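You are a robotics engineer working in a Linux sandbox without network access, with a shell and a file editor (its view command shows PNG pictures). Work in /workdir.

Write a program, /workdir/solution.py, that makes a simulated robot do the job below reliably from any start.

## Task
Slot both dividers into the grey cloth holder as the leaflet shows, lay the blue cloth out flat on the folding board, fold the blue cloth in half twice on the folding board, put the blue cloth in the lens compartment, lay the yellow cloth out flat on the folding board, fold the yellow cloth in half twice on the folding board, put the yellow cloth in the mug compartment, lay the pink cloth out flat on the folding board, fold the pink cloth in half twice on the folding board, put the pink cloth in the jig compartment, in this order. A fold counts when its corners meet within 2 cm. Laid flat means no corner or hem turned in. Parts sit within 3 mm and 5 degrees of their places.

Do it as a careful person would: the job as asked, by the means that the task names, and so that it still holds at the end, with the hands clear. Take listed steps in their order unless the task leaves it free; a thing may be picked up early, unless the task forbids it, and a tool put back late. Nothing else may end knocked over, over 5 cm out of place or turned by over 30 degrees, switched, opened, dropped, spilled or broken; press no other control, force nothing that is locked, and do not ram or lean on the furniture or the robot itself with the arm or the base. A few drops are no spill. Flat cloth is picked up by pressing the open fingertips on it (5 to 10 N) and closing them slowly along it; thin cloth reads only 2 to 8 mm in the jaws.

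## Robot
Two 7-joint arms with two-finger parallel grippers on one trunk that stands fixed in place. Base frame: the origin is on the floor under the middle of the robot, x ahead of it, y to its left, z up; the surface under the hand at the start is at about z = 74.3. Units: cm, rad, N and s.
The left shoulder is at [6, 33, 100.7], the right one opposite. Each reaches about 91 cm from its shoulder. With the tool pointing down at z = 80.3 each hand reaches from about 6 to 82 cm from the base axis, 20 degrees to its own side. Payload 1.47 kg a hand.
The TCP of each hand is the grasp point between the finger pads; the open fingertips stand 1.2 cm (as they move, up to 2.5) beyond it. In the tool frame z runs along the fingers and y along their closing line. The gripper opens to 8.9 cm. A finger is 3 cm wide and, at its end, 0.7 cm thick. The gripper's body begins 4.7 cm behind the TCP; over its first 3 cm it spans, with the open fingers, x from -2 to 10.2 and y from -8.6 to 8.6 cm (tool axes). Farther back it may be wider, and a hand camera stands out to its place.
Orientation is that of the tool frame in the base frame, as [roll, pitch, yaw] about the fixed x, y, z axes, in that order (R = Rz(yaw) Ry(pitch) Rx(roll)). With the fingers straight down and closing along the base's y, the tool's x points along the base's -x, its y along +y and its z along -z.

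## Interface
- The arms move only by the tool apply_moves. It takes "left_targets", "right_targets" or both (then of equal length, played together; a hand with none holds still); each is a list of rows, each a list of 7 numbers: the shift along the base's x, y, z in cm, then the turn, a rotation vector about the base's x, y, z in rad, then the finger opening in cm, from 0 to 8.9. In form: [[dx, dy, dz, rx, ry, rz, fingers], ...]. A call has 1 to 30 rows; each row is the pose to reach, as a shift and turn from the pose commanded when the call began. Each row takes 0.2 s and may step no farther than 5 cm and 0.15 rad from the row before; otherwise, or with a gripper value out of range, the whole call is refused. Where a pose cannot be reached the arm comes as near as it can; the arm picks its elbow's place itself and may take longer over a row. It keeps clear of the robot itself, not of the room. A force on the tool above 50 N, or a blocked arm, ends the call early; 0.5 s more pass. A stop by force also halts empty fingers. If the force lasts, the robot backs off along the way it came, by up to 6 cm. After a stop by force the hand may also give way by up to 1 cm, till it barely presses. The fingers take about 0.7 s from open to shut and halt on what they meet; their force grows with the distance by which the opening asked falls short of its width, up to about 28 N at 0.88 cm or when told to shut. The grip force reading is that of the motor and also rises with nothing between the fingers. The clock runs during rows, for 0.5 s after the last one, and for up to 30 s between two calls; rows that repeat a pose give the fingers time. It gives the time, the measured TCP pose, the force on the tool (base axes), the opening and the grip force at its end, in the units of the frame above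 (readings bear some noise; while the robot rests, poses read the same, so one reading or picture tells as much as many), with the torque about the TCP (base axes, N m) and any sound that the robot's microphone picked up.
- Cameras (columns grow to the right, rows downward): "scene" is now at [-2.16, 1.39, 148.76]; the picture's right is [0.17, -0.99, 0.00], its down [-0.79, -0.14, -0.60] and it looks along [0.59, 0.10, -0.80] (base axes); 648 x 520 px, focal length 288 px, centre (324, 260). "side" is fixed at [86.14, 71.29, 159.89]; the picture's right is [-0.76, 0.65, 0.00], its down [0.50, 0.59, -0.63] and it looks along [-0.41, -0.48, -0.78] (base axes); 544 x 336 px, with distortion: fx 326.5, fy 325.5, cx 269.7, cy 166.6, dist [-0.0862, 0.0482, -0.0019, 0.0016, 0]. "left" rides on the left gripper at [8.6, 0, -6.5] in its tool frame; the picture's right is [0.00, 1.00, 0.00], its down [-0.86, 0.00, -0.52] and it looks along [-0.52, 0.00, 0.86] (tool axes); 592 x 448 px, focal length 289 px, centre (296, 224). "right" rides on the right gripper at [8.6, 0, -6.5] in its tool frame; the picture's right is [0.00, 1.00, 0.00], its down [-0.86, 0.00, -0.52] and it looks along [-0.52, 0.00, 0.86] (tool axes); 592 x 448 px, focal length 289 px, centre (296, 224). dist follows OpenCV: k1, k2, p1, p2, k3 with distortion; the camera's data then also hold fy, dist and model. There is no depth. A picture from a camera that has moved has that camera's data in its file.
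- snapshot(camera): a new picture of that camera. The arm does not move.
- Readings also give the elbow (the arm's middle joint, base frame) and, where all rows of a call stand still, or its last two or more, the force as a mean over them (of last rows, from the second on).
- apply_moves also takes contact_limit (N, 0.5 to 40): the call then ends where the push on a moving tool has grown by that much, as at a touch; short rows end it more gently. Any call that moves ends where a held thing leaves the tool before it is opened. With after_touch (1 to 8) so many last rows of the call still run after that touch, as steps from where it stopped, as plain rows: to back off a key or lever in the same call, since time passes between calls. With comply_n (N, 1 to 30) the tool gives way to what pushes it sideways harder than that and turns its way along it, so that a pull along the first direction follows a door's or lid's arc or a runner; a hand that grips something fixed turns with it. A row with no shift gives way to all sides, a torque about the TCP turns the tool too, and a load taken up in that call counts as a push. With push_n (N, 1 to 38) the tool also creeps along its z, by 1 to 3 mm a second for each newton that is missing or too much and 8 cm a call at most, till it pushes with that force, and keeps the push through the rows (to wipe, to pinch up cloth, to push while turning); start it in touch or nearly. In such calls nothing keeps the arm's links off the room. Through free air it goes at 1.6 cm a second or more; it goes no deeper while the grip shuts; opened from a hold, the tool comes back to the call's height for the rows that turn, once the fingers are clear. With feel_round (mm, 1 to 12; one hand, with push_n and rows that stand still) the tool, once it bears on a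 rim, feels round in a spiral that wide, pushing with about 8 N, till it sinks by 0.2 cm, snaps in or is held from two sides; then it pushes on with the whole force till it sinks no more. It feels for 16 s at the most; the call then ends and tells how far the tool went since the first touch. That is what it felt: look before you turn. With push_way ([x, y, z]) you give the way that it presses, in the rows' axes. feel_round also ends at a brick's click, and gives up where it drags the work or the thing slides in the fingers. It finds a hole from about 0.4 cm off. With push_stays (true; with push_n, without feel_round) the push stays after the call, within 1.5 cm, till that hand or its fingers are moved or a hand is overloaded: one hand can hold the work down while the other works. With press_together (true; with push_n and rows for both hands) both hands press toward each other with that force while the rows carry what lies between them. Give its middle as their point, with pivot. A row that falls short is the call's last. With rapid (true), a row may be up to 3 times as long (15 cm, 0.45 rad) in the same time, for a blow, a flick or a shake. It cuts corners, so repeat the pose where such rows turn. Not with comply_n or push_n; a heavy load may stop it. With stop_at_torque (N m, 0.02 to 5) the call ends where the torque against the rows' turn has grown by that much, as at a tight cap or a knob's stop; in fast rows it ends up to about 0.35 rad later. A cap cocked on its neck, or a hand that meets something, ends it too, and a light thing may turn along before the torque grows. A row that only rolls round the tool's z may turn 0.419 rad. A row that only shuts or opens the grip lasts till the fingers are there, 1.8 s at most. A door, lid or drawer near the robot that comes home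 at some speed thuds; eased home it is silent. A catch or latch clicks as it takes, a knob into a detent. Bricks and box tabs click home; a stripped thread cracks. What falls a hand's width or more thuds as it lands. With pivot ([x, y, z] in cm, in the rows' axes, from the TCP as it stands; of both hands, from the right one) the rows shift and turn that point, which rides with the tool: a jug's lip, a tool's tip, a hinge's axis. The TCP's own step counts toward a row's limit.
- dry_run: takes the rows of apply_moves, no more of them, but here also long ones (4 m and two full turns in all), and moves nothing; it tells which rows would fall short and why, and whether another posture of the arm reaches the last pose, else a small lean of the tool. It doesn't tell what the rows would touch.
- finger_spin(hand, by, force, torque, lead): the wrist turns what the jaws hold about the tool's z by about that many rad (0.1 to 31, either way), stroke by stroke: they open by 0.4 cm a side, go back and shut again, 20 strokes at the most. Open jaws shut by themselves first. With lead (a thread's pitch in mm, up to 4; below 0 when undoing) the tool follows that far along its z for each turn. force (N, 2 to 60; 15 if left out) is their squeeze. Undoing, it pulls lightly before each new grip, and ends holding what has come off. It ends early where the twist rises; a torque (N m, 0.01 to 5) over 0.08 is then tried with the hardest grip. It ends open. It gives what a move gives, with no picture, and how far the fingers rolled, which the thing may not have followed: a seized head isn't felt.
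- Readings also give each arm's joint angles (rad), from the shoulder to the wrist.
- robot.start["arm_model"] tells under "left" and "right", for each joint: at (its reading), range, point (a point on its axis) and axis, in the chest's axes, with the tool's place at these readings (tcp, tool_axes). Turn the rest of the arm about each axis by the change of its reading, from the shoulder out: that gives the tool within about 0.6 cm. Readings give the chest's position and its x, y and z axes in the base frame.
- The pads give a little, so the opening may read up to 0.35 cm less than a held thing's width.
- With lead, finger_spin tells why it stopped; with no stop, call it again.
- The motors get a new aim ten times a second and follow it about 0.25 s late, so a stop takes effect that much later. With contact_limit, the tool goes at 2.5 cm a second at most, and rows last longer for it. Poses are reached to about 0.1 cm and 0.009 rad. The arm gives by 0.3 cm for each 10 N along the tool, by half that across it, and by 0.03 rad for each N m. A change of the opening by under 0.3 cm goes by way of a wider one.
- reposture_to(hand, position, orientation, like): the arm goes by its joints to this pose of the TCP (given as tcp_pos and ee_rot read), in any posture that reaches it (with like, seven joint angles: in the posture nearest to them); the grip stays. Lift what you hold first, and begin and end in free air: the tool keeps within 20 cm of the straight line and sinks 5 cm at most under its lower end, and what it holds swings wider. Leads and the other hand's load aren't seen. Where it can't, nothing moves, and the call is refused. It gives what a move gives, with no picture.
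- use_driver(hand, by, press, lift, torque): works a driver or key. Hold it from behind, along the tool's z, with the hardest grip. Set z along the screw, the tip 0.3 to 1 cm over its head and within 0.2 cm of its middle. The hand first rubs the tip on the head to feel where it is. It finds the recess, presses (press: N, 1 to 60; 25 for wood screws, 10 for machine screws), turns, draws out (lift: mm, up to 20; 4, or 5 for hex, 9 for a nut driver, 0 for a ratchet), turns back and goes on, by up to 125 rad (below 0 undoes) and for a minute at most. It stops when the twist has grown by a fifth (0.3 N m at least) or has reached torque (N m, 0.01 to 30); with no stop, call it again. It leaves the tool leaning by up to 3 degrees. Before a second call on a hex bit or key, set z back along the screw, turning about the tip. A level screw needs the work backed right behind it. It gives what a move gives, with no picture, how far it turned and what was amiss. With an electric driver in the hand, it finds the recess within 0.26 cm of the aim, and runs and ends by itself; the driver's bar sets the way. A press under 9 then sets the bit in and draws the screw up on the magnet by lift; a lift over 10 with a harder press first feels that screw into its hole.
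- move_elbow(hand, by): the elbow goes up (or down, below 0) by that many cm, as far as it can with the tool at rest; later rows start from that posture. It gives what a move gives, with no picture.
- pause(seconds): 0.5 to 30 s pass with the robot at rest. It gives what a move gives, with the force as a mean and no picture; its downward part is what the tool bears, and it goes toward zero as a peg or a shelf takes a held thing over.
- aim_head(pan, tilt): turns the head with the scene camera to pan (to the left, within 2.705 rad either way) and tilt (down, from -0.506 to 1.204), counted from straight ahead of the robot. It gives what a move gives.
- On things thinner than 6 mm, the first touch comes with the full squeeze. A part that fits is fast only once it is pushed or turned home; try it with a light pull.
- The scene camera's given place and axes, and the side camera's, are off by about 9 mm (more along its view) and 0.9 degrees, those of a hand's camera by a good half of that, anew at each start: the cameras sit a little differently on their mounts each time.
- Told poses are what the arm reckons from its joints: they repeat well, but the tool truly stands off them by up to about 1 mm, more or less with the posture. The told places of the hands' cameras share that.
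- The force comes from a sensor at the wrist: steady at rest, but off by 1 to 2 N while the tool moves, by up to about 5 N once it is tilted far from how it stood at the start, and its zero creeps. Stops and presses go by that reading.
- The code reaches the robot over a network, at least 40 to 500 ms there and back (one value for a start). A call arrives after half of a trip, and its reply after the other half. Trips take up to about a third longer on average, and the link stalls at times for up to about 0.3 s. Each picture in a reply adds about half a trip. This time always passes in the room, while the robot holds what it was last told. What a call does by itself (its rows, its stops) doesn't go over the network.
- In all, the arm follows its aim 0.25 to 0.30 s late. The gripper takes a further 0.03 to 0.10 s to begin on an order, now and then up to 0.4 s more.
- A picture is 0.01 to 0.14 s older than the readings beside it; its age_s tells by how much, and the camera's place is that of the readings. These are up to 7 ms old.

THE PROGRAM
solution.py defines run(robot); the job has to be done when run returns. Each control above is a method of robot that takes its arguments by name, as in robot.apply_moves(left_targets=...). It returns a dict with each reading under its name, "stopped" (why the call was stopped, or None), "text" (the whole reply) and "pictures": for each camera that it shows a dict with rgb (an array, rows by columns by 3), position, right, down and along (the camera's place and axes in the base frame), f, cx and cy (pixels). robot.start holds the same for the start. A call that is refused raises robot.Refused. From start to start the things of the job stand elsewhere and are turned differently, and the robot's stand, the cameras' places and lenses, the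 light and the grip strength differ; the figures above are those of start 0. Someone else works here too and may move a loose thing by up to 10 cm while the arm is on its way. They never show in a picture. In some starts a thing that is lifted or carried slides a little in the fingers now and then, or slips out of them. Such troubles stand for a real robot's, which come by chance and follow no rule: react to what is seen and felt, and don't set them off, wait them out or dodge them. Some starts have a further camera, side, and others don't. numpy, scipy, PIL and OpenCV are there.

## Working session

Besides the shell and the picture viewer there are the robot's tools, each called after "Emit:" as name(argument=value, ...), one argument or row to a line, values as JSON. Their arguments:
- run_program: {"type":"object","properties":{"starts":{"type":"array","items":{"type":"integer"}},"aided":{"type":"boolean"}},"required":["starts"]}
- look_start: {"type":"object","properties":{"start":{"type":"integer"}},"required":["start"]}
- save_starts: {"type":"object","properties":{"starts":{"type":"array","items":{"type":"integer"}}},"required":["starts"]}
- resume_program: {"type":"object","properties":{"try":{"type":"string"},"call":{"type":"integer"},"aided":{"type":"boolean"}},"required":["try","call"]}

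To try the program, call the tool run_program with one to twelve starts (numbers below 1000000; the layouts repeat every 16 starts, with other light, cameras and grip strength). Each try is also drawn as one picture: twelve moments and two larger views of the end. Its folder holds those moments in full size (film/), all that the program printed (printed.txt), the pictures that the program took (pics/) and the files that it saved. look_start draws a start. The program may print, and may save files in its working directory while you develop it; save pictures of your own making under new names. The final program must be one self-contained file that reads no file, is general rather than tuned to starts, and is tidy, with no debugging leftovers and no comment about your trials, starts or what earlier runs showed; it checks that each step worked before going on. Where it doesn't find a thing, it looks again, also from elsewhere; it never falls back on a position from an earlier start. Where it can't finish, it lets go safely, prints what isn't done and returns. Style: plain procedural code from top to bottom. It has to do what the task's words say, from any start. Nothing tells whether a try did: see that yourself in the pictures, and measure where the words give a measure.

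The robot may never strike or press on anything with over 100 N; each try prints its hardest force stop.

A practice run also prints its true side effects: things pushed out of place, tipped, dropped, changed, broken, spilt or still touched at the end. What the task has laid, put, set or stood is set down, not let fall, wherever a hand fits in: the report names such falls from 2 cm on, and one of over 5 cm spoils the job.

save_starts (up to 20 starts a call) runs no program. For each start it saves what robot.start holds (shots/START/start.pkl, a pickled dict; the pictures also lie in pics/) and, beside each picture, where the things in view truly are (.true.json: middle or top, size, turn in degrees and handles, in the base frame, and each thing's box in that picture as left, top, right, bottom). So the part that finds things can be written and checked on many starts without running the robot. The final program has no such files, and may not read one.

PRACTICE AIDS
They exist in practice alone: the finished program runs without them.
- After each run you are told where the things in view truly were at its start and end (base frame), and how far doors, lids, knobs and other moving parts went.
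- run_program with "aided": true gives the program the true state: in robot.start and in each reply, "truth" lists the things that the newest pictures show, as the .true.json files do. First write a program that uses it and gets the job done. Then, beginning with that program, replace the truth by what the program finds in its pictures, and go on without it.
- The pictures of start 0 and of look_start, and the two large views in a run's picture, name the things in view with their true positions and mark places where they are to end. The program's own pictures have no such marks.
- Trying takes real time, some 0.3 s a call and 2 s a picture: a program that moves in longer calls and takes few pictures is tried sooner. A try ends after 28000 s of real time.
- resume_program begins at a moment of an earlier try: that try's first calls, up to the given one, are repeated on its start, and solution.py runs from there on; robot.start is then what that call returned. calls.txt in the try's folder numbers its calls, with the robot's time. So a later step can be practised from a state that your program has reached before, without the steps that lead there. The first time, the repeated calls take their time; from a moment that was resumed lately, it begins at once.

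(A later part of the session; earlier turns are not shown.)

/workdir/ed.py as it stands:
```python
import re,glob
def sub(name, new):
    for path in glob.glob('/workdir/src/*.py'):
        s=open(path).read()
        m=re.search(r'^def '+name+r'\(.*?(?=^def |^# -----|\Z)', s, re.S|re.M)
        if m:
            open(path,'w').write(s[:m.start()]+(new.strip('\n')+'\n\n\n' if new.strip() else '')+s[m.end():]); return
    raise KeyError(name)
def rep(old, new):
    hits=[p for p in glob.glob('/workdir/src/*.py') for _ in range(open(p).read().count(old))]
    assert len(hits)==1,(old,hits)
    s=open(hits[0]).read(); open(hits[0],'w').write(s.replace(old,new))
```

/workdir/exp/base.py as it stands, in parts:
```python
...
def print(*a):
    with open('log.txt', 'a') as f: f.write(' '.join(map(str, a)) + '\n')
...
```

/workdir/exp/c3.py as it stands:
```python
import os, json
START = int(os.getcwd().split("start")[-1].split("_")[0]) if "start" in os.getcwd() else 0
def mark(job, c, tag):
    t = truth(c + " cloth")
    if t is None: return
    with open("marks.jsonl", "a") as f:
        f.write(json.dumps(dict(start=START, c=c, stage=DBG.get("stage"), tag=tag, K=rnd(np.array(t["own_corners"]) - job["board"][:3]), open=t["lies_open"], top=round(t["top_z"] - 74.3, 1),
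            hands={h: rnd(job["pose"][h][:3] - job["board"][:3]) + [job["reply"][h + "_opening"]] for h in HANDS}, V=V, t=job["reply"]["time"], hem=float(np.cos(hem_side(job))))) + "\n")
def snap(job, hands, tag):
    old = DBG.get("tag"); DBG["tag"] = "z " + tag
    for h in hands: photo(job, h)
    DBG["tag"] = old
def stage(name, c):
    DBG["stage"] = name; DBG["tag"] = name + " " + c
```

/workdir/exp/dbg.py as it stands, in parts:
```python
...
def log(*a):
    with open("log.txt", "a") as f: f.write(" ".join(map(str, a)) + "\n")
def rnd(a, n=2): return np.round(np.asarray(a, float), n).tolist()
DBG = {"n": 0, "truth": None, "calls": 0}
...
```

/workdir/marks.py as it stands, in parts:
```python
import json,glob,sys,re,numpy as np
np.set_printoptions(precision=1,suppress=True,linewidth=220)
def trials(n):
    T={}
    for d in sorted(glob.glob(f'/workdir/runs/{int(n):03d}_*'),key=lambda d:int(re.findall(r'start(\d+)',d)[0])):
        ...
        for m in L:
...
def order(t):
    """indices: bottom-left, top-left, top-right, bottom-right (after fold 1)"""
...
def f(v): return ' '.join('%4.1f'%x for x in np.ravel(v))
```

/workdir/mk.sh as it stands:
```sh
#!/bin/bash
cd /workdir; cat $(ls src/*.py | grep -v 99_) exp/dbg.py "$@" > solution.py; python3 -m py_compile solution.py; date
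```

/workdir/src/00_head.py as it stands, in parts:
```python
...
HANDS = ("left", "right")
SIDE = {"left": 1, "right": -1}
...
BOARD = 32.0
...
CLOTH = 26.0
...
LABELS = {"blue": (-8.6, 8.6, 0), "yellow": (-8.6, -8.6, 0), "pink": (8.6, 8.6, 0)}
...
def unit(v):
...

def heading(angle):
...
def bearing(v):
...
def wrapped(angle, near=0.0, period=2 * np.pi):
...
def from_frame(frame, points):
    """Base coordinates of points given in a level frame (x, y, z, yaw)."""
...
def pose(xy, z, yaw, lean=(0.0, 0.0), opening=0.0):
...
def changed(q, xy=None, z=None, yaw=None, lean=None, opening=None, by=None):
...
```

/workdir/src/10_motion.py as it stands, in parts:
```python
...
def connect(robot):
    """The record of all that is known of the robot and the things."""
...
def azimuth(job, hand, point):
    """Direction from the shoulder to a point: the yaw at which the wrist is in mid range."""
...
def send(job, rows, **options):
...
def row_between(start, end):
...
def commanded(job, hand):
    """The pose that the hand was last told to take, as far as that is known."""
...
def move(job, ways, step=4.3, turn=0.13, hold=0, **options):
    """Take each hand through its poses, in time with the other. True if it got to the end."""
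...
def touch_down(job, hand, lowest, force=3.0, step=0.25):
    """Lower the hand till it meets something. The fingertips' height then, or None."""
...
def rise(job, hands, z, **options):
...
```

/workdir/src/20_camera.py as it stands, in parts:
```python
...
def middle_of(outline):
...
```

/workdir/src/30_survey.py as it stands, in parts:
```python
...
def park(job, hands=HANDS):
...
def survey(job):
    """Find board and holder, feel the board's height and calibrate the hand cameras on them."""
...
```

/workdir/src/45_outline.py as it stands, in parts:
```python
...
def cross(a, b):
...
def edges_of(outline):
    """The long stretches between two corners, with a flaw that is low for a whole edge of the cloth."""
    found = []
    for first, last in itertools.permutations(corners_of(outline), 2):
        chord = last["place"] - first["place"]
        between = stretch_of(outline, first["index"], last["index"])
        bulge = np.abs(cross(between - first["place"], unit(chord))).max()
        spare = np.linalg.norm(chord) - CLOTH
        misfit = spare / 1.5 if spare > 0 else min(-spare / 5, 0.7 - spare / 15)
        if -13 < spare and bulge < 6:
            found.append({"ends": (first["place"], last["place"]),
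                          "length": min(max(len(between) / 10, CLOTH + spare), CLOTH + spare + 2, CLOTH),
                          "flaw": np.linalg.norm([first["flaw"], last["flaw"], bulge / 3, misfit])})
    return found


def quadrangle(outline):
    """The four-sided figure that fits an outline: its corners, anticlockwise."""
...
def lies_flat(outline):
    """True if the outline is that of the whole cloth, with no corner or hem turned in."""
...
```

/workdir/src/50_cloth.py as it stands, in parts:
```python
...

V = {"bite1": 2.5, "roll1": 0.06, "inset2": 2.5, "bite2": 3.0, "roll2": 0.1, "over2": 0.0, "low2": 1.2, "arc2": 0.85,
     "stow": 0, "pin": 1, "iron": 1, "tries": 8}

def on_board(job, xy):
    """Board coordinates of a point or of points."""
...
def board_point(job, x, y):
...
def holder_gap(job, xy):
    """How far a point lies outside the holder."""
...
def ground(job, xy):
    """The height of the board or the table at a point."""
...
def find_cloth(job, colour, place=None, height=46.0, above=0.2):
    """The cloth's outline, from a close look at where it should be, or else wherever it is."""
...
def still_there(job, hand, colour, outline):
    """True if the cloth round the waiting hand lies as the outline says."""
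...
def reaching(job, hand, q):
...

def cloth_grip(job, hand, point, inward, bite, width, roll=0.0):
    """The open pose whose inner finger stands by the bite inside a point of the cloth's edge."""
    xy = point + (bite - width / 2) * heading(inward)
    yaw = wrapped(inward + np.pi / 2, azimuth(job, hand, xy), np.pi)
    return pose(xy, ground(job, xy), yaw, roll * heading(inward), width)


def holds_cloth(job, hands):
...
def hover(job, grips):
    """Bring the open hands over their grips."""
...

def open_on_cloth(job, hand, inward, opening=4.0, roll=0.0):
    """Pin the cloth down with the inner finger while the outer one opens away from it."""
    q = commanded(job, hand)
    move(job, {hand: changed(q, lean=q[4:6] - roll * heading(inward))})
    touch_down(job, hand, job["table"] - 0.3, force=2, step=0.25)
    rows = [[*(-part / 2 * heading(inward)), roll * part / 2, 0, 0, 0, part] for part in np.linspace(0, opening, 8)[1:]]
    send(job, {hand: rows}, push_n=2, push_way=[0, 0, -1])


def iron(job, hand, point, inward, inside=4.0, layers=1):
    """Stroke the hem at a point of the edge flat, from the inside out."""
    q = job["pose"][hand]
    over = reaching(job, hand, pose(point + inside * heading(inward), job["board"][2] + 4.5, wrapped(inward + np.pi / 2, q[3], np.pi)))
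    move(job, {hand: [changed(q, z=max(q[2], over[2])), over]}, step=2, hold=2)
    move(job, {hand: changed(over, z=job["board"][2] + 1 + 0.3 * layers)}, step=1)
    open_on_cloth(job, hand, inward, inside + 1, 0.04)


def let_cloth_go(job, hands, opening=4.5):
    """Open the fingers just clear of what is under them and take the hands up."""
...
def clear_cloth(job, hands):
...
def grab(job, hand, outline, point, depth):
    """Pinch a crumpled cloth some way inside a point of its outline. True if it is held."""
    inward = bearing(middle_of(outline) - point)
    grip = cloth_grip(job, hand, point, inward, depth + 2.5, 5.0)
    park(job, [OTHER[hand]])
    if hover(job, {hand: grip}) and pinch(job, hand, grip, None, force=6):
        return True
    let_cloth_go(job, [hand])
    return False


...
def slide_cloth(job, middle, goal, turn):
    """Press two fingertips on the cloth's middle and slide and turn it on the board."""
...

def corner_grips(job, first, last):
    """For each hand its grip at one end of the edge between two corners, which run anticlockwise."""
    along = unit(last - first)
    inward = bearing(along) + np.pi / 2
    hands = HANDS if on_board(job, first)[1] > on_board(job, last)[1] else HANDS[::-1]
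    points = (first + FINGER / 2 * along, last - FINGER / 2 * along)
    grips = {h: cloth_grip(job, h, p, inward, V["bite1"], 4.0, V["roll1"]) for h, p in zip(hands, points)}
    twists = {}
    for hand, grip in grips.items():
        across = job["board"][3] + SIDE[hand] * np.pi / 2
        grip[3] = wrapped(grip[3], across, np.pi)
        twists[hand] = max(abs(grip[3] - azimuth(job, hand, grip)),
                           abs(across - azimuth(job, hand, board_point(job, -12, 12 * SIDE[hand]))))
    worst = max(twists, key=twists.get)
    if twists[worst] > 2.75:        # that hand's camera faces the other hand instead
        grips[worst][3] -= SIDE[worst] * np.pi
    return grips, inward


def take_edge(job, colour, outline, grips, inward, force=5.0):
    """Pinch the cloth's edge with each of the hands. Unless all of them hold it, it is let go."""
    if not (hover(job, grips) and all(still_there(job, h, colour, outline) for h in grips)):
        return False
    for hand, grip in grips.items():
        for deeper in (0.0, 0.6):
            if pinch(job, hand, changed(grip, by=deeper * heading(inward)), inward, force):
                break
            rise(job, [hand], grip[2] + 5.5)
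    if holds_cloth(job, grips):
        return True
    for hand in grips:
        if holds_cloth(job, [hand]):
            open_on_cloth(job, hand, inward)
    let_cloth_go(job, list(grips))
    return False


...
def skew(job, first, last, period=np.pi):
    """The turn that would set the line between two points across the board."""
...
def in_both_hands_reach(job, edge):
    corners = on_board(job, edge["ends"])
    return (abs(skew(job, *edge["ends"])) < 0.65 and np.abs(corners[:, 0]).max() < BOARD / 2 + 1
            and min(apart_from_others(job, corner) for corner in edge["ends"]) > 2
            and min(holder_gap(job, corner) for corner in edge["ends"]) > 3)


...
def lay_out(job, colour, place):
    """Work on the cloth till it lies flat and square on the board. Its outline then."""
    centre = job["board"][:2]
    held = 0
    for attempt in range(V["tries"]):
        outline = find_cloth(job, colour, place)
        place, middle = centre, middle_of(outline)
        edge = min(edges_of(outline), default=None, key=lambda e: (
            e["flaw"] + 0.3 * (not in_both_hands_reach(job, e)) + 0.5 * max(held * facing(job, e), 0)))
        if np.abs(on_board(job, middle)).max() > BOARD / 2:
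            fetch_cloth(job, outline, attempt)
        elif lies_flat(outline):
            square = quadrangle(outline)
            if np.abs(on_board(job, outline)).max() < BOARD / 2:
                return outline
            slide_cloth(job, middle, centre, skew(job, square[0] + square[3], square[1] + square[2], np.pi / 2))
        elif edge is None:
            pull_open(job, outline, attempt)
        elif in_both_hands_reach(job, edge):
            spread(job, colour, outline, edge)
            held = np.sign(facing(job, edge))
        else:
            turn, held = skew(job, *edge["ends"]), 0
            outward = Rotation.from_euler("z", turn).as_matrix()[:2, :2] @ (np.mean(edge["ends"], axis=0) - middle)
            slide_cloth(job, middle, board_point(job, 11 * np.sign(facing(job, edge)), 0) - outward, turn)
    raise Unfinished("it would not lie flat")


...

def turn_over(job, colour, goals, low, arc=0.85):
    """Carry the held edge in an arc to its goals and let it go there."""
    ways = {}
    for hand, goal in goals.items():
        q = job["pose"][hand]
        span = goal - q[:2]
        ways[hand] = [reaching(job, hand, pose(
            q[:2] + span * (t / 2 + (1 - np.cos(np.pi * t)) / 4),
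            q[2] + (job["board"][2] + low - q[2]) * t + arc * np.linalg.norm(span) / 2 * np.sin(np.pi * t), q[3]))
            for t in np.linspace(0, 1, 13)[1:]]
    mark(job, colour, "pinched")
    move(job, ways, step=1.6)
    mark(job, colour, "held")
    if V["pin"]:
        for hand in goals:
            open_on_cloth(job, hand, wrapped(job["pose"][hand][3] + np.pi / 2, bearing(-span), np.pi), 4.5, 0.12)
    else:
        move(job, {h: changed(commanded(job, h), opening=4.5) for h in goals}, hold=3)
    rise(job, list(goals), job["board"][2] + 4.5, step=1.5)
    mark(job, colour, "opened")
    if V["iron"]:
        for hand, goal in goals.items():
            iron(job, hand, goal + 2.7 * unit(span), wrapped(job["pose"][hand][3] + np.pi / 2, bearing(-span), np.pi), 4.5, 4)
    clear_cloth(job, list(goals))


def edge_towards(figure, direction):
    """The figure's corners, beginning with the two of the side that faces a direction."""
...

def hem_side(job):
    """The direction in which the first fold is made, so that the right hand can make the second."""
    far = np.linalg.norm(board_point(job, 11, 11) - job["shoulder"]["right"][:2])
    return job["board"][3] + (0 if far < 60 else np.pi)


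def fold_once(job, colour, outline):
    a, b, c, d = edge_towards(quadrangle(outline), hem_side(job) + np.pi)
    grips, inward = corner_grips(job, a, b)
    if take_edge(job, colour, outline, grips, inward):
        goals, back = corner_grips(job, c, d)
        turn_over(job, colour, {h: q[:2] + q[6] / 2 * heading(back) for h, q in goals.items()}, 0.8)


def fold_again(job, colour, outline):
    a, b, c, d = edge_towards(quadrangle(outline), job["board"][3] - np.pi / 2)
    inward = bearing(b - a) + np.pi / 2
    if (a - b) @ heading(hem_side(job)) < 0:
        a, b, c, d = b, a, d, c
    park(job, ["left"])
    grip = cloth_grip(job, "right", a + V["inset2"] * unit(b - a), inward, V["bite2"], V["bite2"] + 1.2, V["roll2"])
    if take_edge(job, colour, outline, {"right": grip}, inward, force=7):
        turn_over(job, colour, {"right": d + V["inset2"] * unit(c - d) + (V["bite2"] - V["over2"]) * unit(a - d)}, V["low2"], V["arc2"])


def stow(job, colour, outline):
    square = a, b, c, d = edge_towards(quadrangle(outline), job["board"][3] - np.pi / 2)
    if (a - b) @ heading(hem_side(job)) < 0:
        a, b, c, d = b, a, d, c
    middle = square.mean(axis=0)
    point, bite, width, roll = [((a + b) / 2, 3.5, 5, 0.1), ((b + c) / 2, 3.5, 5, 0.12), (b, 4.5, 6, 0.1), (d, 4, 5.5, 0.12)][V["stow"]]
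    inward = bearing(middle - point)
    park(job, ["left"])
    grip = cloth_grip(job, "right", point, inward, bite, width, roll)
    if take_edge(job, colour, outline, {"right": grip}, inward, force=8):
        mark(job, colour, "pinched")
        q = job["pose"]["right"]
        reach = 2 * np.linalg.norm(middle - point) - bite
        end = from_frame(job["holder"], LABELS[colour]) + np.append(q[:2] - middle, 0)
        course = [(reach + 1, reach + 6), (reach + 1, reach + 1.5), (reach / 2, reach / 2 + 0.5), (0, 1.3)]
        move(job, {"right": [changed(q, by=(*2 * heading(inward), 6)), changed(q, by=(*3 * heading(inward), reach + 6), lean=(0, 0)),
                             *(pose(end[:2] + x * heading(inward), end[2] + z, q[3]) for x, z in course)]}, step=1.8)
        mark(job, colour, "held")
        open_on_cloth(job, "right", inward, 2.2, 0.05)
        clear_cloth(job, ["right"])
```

```bash
cd /workdir; python3 - <<'E'
from marks import *
T=trials(17)
for k,t in sorted(T.items(),key=lambda kt:kt[1].get(('S','end'),{'V':{'stow':9}})['V']['stow']):
    if ('S','held') not in t: continue
    o=order(t); K=t['F2','end']['K'][o]
    if np.ptp(K[:,1])>6: continue
    print('%2d%s'%k,t['S','end']['V']['stow'],t['S','pinched']['hands']['right'][3],' | '.join('x'+f((t[g]['K'][o]-t[g]['K'][o][0])[1:,0])+' y'+f((t[g]['K'][o]-t[g]['K'][o][0])[1:,1]) for g in (('F2','end'),('S','pinched'),('S','held'),('S','end'))))
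E
python3 stages.py 17 0,1,2,8 F2,S 7 12 10,10
```

```text
 2p 0 0.45 x-1.7 -0.6 -0.7 y-0.3  0.7  0.1 | x-1.8 -0.6 -0.3 y-0.3  0.7 -0.6 | x-0.6  0.8  1.3 y-1.1 -0.7 -2.2 | x-0.6  0.8  1.3 y-1.0 -0.5 -2.2
 6p 0 1.07 x 0.4 -0.4  1.8 y 0.2  0.4 -0.8 | x 0.5 -0.3  1.6 y 0.1  0.4 -1.2 | x 0.5 -0.2  1.6 y-0.1 -0.2 -2.2 | x 0.4 -0.3  1.4 y-0.2 -0.2 -2.3
 8b 0 0.87 x-0.8 -0.8  0.2 y-0.7  0.2 -0.6 | x-0.8 -0.9  0.1 y-0.8  0.2 -0.8 | x 0.2  1.6  1.8 y-0.7  0.2 -1.6 | x 0.2  1.5  1.7 y-0.7  0.3 -1.6
11y 0 0.84 x 0.8  5.8  1.8 y-0.4  0.5 -1.1 | x 1.0  5.8  1.4 y-0.3  0.9 -0.9 | x 1.9  4.3 -2.0 y-0.3 -1.2 -2.7 | x 1.8  4.4 -2.0 y-0.3 -1.3 -2.5
15y 0 0.65 x-0.2  1.2 -0.1 y-0.1  0.4 -1.6 | x-0.2  1.3 -0.2 y 0.0  0.2 -1.7 | x-1.6  1.0 -3.0 y-0.4 -0.3 -3.4 | x-1.6  1.0 -3.0 y-0.4 -0.4 -3.3
 0y 1 0.76 x 0.6  1.6  0.5 y 0.2 -0.1 -1.4 | x 0.6  1.6  0.6 y 0.3  0.1 -1.4 | x 0.6  1.0  1.4 y 1.3  0.5 -0.3 | x 0.4  1.0  1.3 y 1.4  0.5 -0.3
 4y 1 0.32 x 0.5  2.8  0.7 y-0.2  0.9  0.0 | x 0.4  2.7  0.5 y-0.1  1.0  0.0 | x 1.9  2.9 -0.5 y 1.4  0.4 -3.0 | x 1.8  2.9 -0.3 y 1.5  0.6 -2.9
 5b 1 0.88 x-1.7 -0.1  2.5 y-0.4  0.5 -0.4 | x-1.7 -0.1  2.6 y-0.5  0.5 -0.5 | x-0.1 -0.1  4.0 y 1.2  2.2  0.3 | x-0.1  0.0  4.9 y 1.1  2.2  0.4
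 1y 2 0.43 x-0.4  0.5 -0.2 y 0.0  1.0  0.0 | x-0.5  0.5 -0.4 y 0.0  1.0  0.1 | x 1.8  0.5 -0.6 y 1.8  1.5 -0.1 | x 1.7  0.3 -0.6 y 1.8  1.4  0.0
 2b 2 0.64 x-0.3 -1.5 -0.7 y-0.3 -0.8 -3.5 | x-0.4 -1.6 -0.7 y-0.3 -0.7 -3.5 | x 3.9  3.0  5.5 y 5.6  5.4  1.8 | x 3.8  2.9  5.5 y 5.6  5.4  1.7
10b 2 0.32 x-1.4 -0.4 -0.2 y-0.8 -1.5 -4.1 | x-1.3 -0.3  0.0 y-0.9 -1.6 -4.1 | x-2.5  1.3  0.3 y-0.7  0.1 -2.7 | x-2.3  1.4  0.5 y-0.6  0.0 -3.0
45y 2 0.7 x-0.4 -1.8 -1.6 y 0.7  1.7 -0.9 | x-0.4 -1.8 -1.1 y 0.7  1.7 -0.6 | x 0.3  1.4  2.1 y 0.1 -1.0 -3.3 | x 0.3  1.2  1.8 y 0.1 -1.0 -3.6
 1p 3 0.29 x-0.2  1.9  0.1 y-0.8  0.4 -1.2 | x-0.2  1.3 -0.1 y-0.6  0.7 -0.6 | x 2.1  3.8  2.2 y 1.8  3.3  1.7 | x 1.0  3.3  1.2 y 2.7  3.3  2.5
 2y 3 0.67 x-0.8 -0.4 -2.7 y 0.3  2.7  2.6 | x-1.9 -2.8 -3.9 y-0.7  0.3  1.2 | x-3.6 -2.6 -3.5 y 3.1  9.6 10.4 | x-3.6 -0.1 -1.6 y 3.1 12.0 12.3
11b 3 0.48 x-0.6 -0.1 -0.2 y-0.5  0.5 -5.0 | x-0.2 -0.1 -2.0 y 0.0  0.1 -1.2 | x-0.2  0.0 -2.0 y-0.1  0.0 -1.2 | x-0.3 -0.2 -0.4 y-0.1  0.9 -4.1
```

View /workdir/view/a.png

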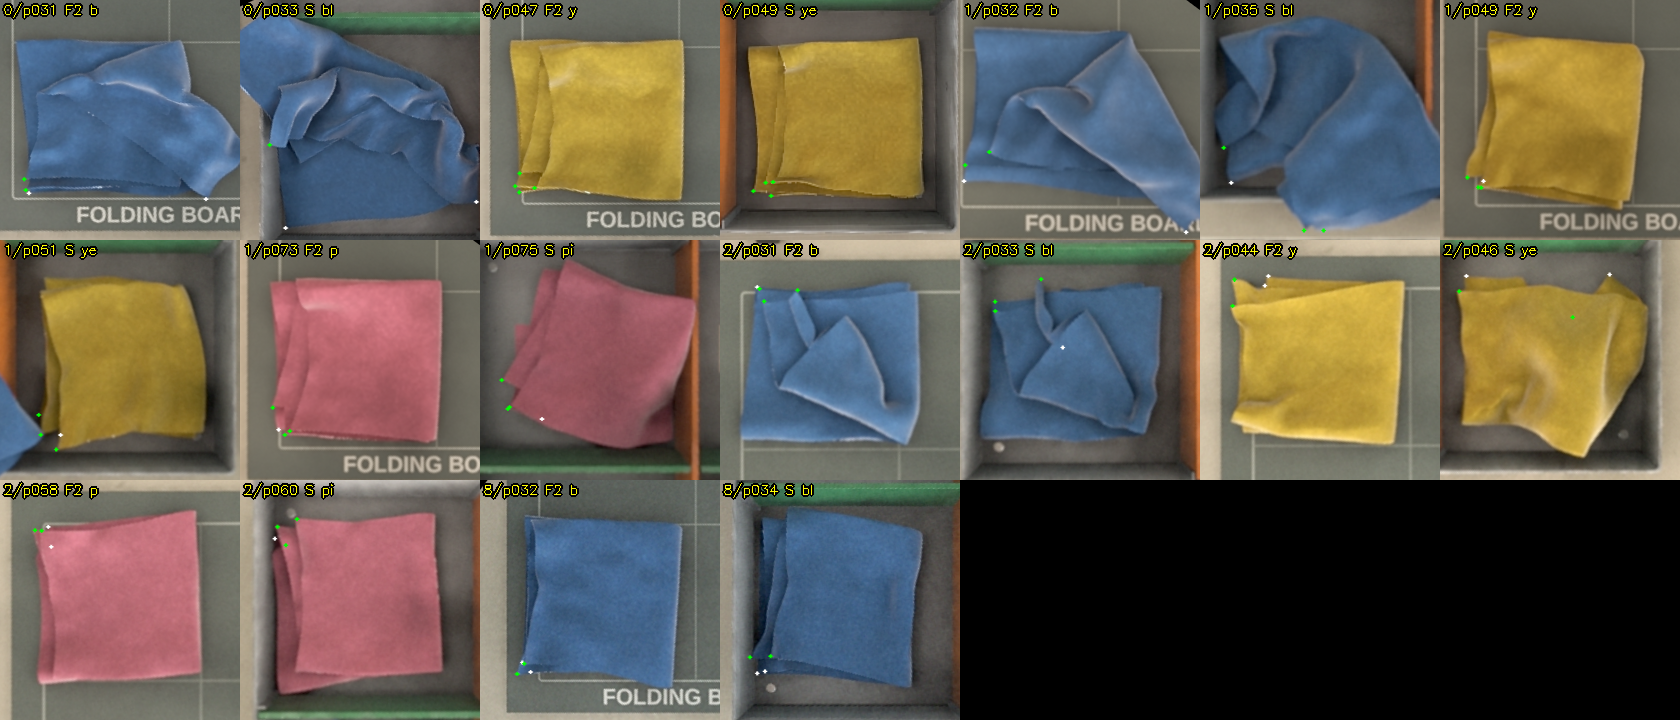

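```bash
cd /workdir; cp -r src src_017; python3 - <<'E'
from ed import *
rep('''V = {"bite1": 2.5, "roll1": 0.06, "inset2": 2.5, "bite2": 3.0, "roll2": 0.1, "over2": 0.0, "low2": 1.2, "arc2": 0.85,
     "stow": 0, "pin": 1, "iron": 1, "tries": 8}''','''V = {"bite1": 2.5, "thick1": 0.18, "inset0": 4.5, "inset1": 5.0, "inset2": 5.5, "bite2": 3.5, "thick2": 0.33, "force2": 7,
     "over2": 0.0, "low2": 1.2, "arc2": 0.85, "f1": "mid", "dwell": 3, "bite3": 5.0, "thick3": 0.65, "force3": 8, "inset3": 5.5,
     "stow": 0, "pin": 1, "iron": 1, "tries": 7, "rmax": 0.22}''')
rep('''            found.append({"ends": (first["place"], last["place"]),''','''            found.append({"ends": (first["place"], last["place"]),''')
sub('cloth_grip','''
def cloth_grip(job, hand, point, inward, bite, width):
    """The open pose whose inner finger stands by the bite inside a point of the cloth's edge."""
    xy = point + (bite - width / 2) * heading(inward)
    yaw = wrapped(inward + np.pi / 2, azimuth(job, hand, xy), np.pi)
    return pose(xy, ground(job, xy), yaw, opening=width)


def straddling(inward, opening, thick):
    """The change of a shut pose that keeps the inner finger there, on cloth this thick, and the outer one off it."""
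    roll = min(thick / (opening + 0.7), V["rmax"], thick / 1.5)
    return np.array([*-opening / 2 * heading(inward), -roll * opening / 2, 0, *roll * heading(inward), opening])


def work_fingers(job, hand, changes, force):
    """Go from the first of these changes of pose through the others, pressing down all the while."""
    q = job["pose"][hand]
    send(job, {hand: [row_between(q, q + change - changes[0]) for change in changes[1:]]}, push_n=force, push_way=[0, 0, -1])
''')
sub('pinch','''
def pinch(job, hand, grip, inward, thick=0.0, force=5.0):
    """Press the open fingers on the cloth and shut them; at an edge, the inner one stays."""
    widths = np.linspace(grip[6], 0, int(2 * grip[6]))
    changes = [straddling(inward, w, thick) if thick else pose((0, 0), 0, 0, opening=w) for w in widths]
    grip = reaching(job, hand, changed(grip, lean=changes[0][4:6]))
    if not move(job, {hand: changed(grip, by=(0, 0, 5.5))}):
        return False
    touch_down(job, hand, grip[2] - 1.0, step=0.4)
    work_fingers(job, hand, changes[:1] * 3 + changes, force)
    return holds_cloth(job, [hand])
''')
sub('open_on_cloth','''
def open_on_cloth(job, hand, inward, opening=4.0, roll=0.0, dwell=1):
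    """Pin the cloth down with the inner finger while the outer one opens away from it."""
    q = commanded(job, hand)
    move(job, {hand: changed(q, lean=q[4:6] - roll * heading(inward))})
    touch_down(job, hand, job["table"] - 0.3, force=2, step=0.25)
    changes = [pose(-w / 2 * heading(inward), roll * w / 2, 0, opening=w) for w in np.linspace(0, opening, 10)]
    if dwell > 3:
        for k in range(0, 9, 3):
            work_fingers(job, hand, np.repeat(changes[k:k + 4], dwell, axis=0)[dwell - 1:], 3)
    else:
        work_fingers(job, hand, np.repeat(changes, dwell, axis=0)[dwell - 1:], 3)
''')
rep('open_on_cloth(job, hand, inward, inside + 1, 0.04)','open_on_cloth(job, hand, inward, inside + 0.5, 0.03 * layers, V["dwell"])')
rep('pinch(job, hand, grip, None, force=6)','pinch(job, hand, grip, inward, force=6)')
sub('corner_grips','''
def edge_point(outline, first, last, inset):
    """The point of the outline that lies so far from the first corner along the edge to the last."""
    along = unit(last - first)
    return outline[(np.abs((outline - first) @ along - inset) + 0.2 * np.abs(cross(outline - first, along))).argmin()]


def paired_grips(job, points, inward, bite, width):
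    """For each hand its grip at one of two points, with the cameras away from each other if the wrists allow."""
    points = sorted(points, key=lambda point: -on_board(job, point)[1])
    grips = {h: cloth_grip(job, h, p, inward, bite, width) for h, p in zip(HANDS, points)}
    twists = {}
    for hand, grip in grips.items():
        across = job["board"][3] + SIDE[hand] * np.pi / 2
        grip[3] = wrapped(grip[3], across, np.pi)
        twists[hand] = max(abs(grip[3] - azimuth(job, hand, grip)),
                           abs(across - azimuth(job, hand, board_point(job, -12, 9 * SIDE[hand]))))
    worst = max(twists, key=twists.get)
    if twists[worst] > 2.9:
        log("@twist", rnd(twists[worst]))
    return grips


def edge_grips(job, outline, first, last, inset):
    """Both hands' grips on the edge between two corners, which run anticlockwise, and its inward direction."""
    inward = bearing(last - first) + np.pi / 2
    points = edge_point(outline, first, last, inset), edge_point(outline, last, first, inset)
    return paired_grips(job, points, inward, V["bite1"], 4.0), inward
''')
sub('take_edge','''
def take_edge(job, colour, outline, grips, inward, thick, force=5.0):
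    """Pinch the cloth's edge with each of the hands. Unless all of them hold it, it is let go."""
    if not (hover(job, grips) and all(still_there(job, h, colour, outline) for h in grips)):
        return False
    for hand, grip in grips.items():
        for deeper in (0.0, 0.6):
            if pinch(job, hand, changed(grip, by=deeper * (thick > 0) * heading(inward)), inward, thick, force):
                break
            rise(job, [hand], grip[2] + 5.5)
    if holds_cloth(job, grips):
        mark(job, colour, "pinched")
        return True
    for hand in grips:
        if holds_cloth(job, [hand]):
            open_on_cloth(job, hand, inward)
    let_cloth_go(job, list(grips))
    return False
''')
sub('spread','''
def draw_out(job, inward, apart, first, course):
    """Lift what both hands hold, set it square across the board and lay it down along a course of (inward, up)."""
    turn = wrapped(job["board"][3] - inward, 0, np.pi)
    ahead = np.sign(np.cos(inward - job["board"][3]))
    ways = {}
    for hand in HANDS:
        q = job["pose"][hand]
        points = from_frame(job["board"], [(ahead * x, SIDE[hand] * apart / 2, z) for x, z in course])
        way = [changed(q, by=(*first[0] * heading(inward), first[1])), *(pose(p, p[2], q[3] + turn) for p in points)]
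        ways[hand] = [reaching(job, hand, p) for p in way]
    if not move(job, ways, step=2.2):
        move(job, {h: ways[h][-2:] for h in HANDS}, step=2.2)
    for hand in HANDS:
        open_on_cloth(job, hand, inward + turn, roll=0.03)
    rise(job, HANDS, job["board"][2] + 4.5, step=1.5)
    return {h: ways[h][-1][:2] for h in HANDS}, inward + turn


def spread(job, colour, outline, edge):
    """Lift the cloth by one edge till it hangs, and draw it out flat over the board."""
    inset = np.clip((np.linalg.norm(edge["ends"][1] - edge["ends"][0]) - 14) / 2, 1.5, V["inset0"])
    grips, inward = edge_grips(job, outline, *edge["ends"], inset)
    if not take_edge(job, colour, outline, grips, inward, V["thick1"]):
        return
    course = [(6, 27), (16, 27), (16, 24), (8, 17), (-5, 5), (V["bite1"] - CLOTH / 2, 0.9)]
    ends, inward = draw_out(job, inward, edge["length"] - 2 * inset, (6, 12), course)
    job["hem"] = inward
    mark(job, colour, "laid")
    if V["iron"]:
        for hand in HANDS:
            iron(job, hand, ends[hand] - V["bite1"] * heading(inward), inward)
    clear_cloth(job, HANDS)
''')
rep('abs(skew(job, *edge["ends"])) < 0.65','abs(skew(job, *edge["ends"])) < 0.75')
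rep('''0.3 * (not in_both_hands_reach(job, e))''','''0.5 * (not in_both_hands_reach(job, e))''')
rep('''        elif lies_flat(outline):
            square = quadrangle(outline)
            if np.abs(on_board(job, outline)).max() < BOARD / 2:
                return outline
            slide_cloth(job, middle, centre, skew(job, square[0] + square[3], square[1] + square[2], np.pi / 2))
''','''        elif lies_flat(outline) and np.abs(on_board(job, outline)).max() < BOARD / 2:
            return outline
''')
rep('''    held = 0
    for attempt in range(V''','''    held, job["hem"] = 0, job["board"][3]
    for attempt in range(V''')
sub('turn_over','''
def turn_over(job, colour, goals, low, bite, layers, arc=0.85):
    """Carry the held edge in an arc to its goals and let it go there."""
    ways = {}
    for hand, goal in goals.items():
        q = job["pose"][hand]
        span = goal - q[:2]
        ways[hand] = [reaching(job, hand, pose(
            q[:2] + span * (t / 2 + (1 - np.cos(np.pi * t)) / 4),
            q[2] + (job["board"][2] + low - q[2]) * t + arc * np.linalg.norm(span) / 2 * np.sin(np.pi * t), q[3]))
            for t in np.linspace(0, 1, 13)[1:]]
    move(job, ways, step=1.6)
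    mark(job, colour, "held")
    back = {h: wrapped(job["pose"][h][3] + np.pi / 2, bearing(-span), np.pi) for h in goals}
    if V["pin"]:
        for hand in goals:
            open_on_cloth(job, hand, back[hand], 4.5, 0.12)
    else:
        move(job, {h: changed(commanded(job, h), opening=4.5) for h in goals}, hold=3)
    rise(job, list(goals), job["board"][2] + 4.5, step=1.5)
    mark(job, colour, "opened")
    for hand, goal in goals.items():
        iron(job, hand, goal + bite * unit(span), back[hand], bite + 2, layers)
    clear_cloth(job, list(goals))
''')
sub('hem_side','''
def hem_side(job):
    return job["hem"]
''')
sub('fold_once','''
def fold_once(job, colour, outline):
    if V["f1"] == "hook":
        job["hem"] += np.pi
    a, b, c, d = edge_towards(quadrangle(outline), hem_side(job) + np.pi)
    inset = V["inset1"]
    if V["f1"] == "hook":
        grips, inward = edge_grips(job, outline, a, b, inset)
        if take_edge(job, colour, outline, grips, inward, V["thick1"]):
            goals, back = edge_grips(job, outline, c, d, inset)
            turn_over(job, colour, {h: q[:2] + (q[6] / 2 - 0.4) * heading(back) for h, q in goals.items()}, 0.8, V["bite1"], 2)
        return
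    first, last = (a + d) / 2, (b + c) / 2
    along, inward = unit(last - first), bearing(last - first) + np.pi / 2
    points = first + inset * along, last - inset * along
    if take_edge(job, colour, outline, paired_grips(job, points, inward, 2.25, 4.5), inward, 0.0, 6):
        end = -4.5 - 3 * np.cos(inward - job["board"][3])
        draw_out(job, inward, np.linalg.norm(points[1] - points[0]), (0, 13), [(end + 22, 13), (end + 20, 11.2), (end + 9, 7), (end, 1.1)])
        clear_cloth(job, HANDS)
''')
sub('fold_again','''
def fold_again(job, colour, outline):
    a, b, c, d = edge_towards(quadrangle(outline), job["board"][3] - np.pi / 2)
    inward = bearing(b - a) + np.pi / 2
    if (a - b) @ heading(hem_side(job)) < 0:
        a, b, c, d = b, a, d, c
    park(job, ["left"])
    grip = cloth_grip(job, "right", a + V["inset2"] * unit(b - a), inward, V["bite2"], V["bite2"] + 1.0)
    if take_edge(job, colour, outline, {"right": grip}, inward, V["thick2"], V["force2"]):
        goal = d + V["inset2"] * unit(c - d) + (V["bite2"] - V["over2"]) * unit(a - d)
        turn_over(job, colour, {"right": goal}, V["low2"], V["bite2"], 4, V["arc2"])
''')
sub('stow','''
def stow(job, colour, outline):
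    square = a, b, c, d = edge_towards(quadrangle(outline), job["board"][3] - np.pi / 2)
    if (a - b) @ heading(hem_side(job)) < 0:
        a, b, c, d = b, a, d, c
    middle = square.mean(axis=0)
    along = unit([a, c][V["stow"]] - d)
    point = d + V["inset3"] * along
    inward = wrapped(bearing(along) + np.pi / 2, bearing(middle - point), np.pi)
    park(job, ["left"])
    grip = cloth_grip(job, "right", point, inward, V["bite3"], V["bite3"] + 1)
    if take_edge(job, colour, outline, {"right": grip}, inward, V["thick3"], V["force3"]):
        q = job["pose"]["right"]
        reach = 2 * np.linalg.norm(middle - point) - V["bite3"]
        end = from_frame(job["holder"], LABELS[colour]) + np.append(q[:2] - middle + 0.5 * heading(inward), 0)
        course = [(reach, reach + 6.5), (reach, reach + 1.5), (reach / 2, reach / 2 + 1.3), (0, 1.4)]
        move(job, {"right": [changed(q, by=(*2 * heading(inward), 6)), changed(q, by=(*3 * heading(inward), reach + 6.5), lean=(0, 0)),
                             *(pose(end[:2] + x * heading(inward), end[2] + z, q[3]) for x, z in course)]}, step=1.8)
        mark(job, colour, "held")
        open_on_cloth(job, "right", inward, V["bite3"], 0.03)
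        clear_cloth(job, ["right"])
''')
E
cat > exp/e11.py <<'E'
def run(robot):
    job = connect(robot); survey(job); b = job["board"]; DBG["joints"] = 1
    for n, c in enumerate(LABELS):
        k = START % 12; i = 3 * k + n
        r = np.random.RandomState(5)
        def pick(*xs): return xs[r.permutation(36)[i] % len(xs)]
        V.update(inset0=pick(1.5, 4.5, 4.5), dwell=pick(1, 3, 9), f1=pick("mid", "hook"), inset1=pick(3.5, 5.0),
                 bite2=pick(3.0, 4.0), thick2=pick(0.27, 0.37), force2=pick(6, 14),
                 stow=pick(0, 0, 1), bite3=pick(4.5, 6.0), thick3=pick(0.55, 0.75), force3=pick(6, 14))
        log("@" + c, job["reply"]["time"])
        try:
            stage("L", c); o = lay_out(job, c, None)
        except Unfinished as e:
            log("@FAIL", e); o = find_cloth(job, c, b[:2])
        try:
            mark(job, c, "end")
            stage("F1", c); fold_once(job, c, o)
            o = find_cloth(job, c, b[:2], 38, 0.5); mark(job, c, "end")
            stage("F2", c); fold_again(job, c, o)
            o = find_cloth(job, c, middle_of(o) + [0, 6.5], 30, 0.8); mark(job, c, "end")
            stage("S", c); stow(job, c, o)
            o = find_cloth(job, c, from_frame(job["holder"], LABELS[c])[:2], 30, 0.8); mark(job, c, "end")
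            if holder_gap(job, middle_of(o)) > 0: break
        except Unfinished as e: log("@FAIL", e); break
E
./mk.sh exp/c3.py exp/e11.py
```

```text
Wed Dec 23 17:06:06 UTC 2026
```

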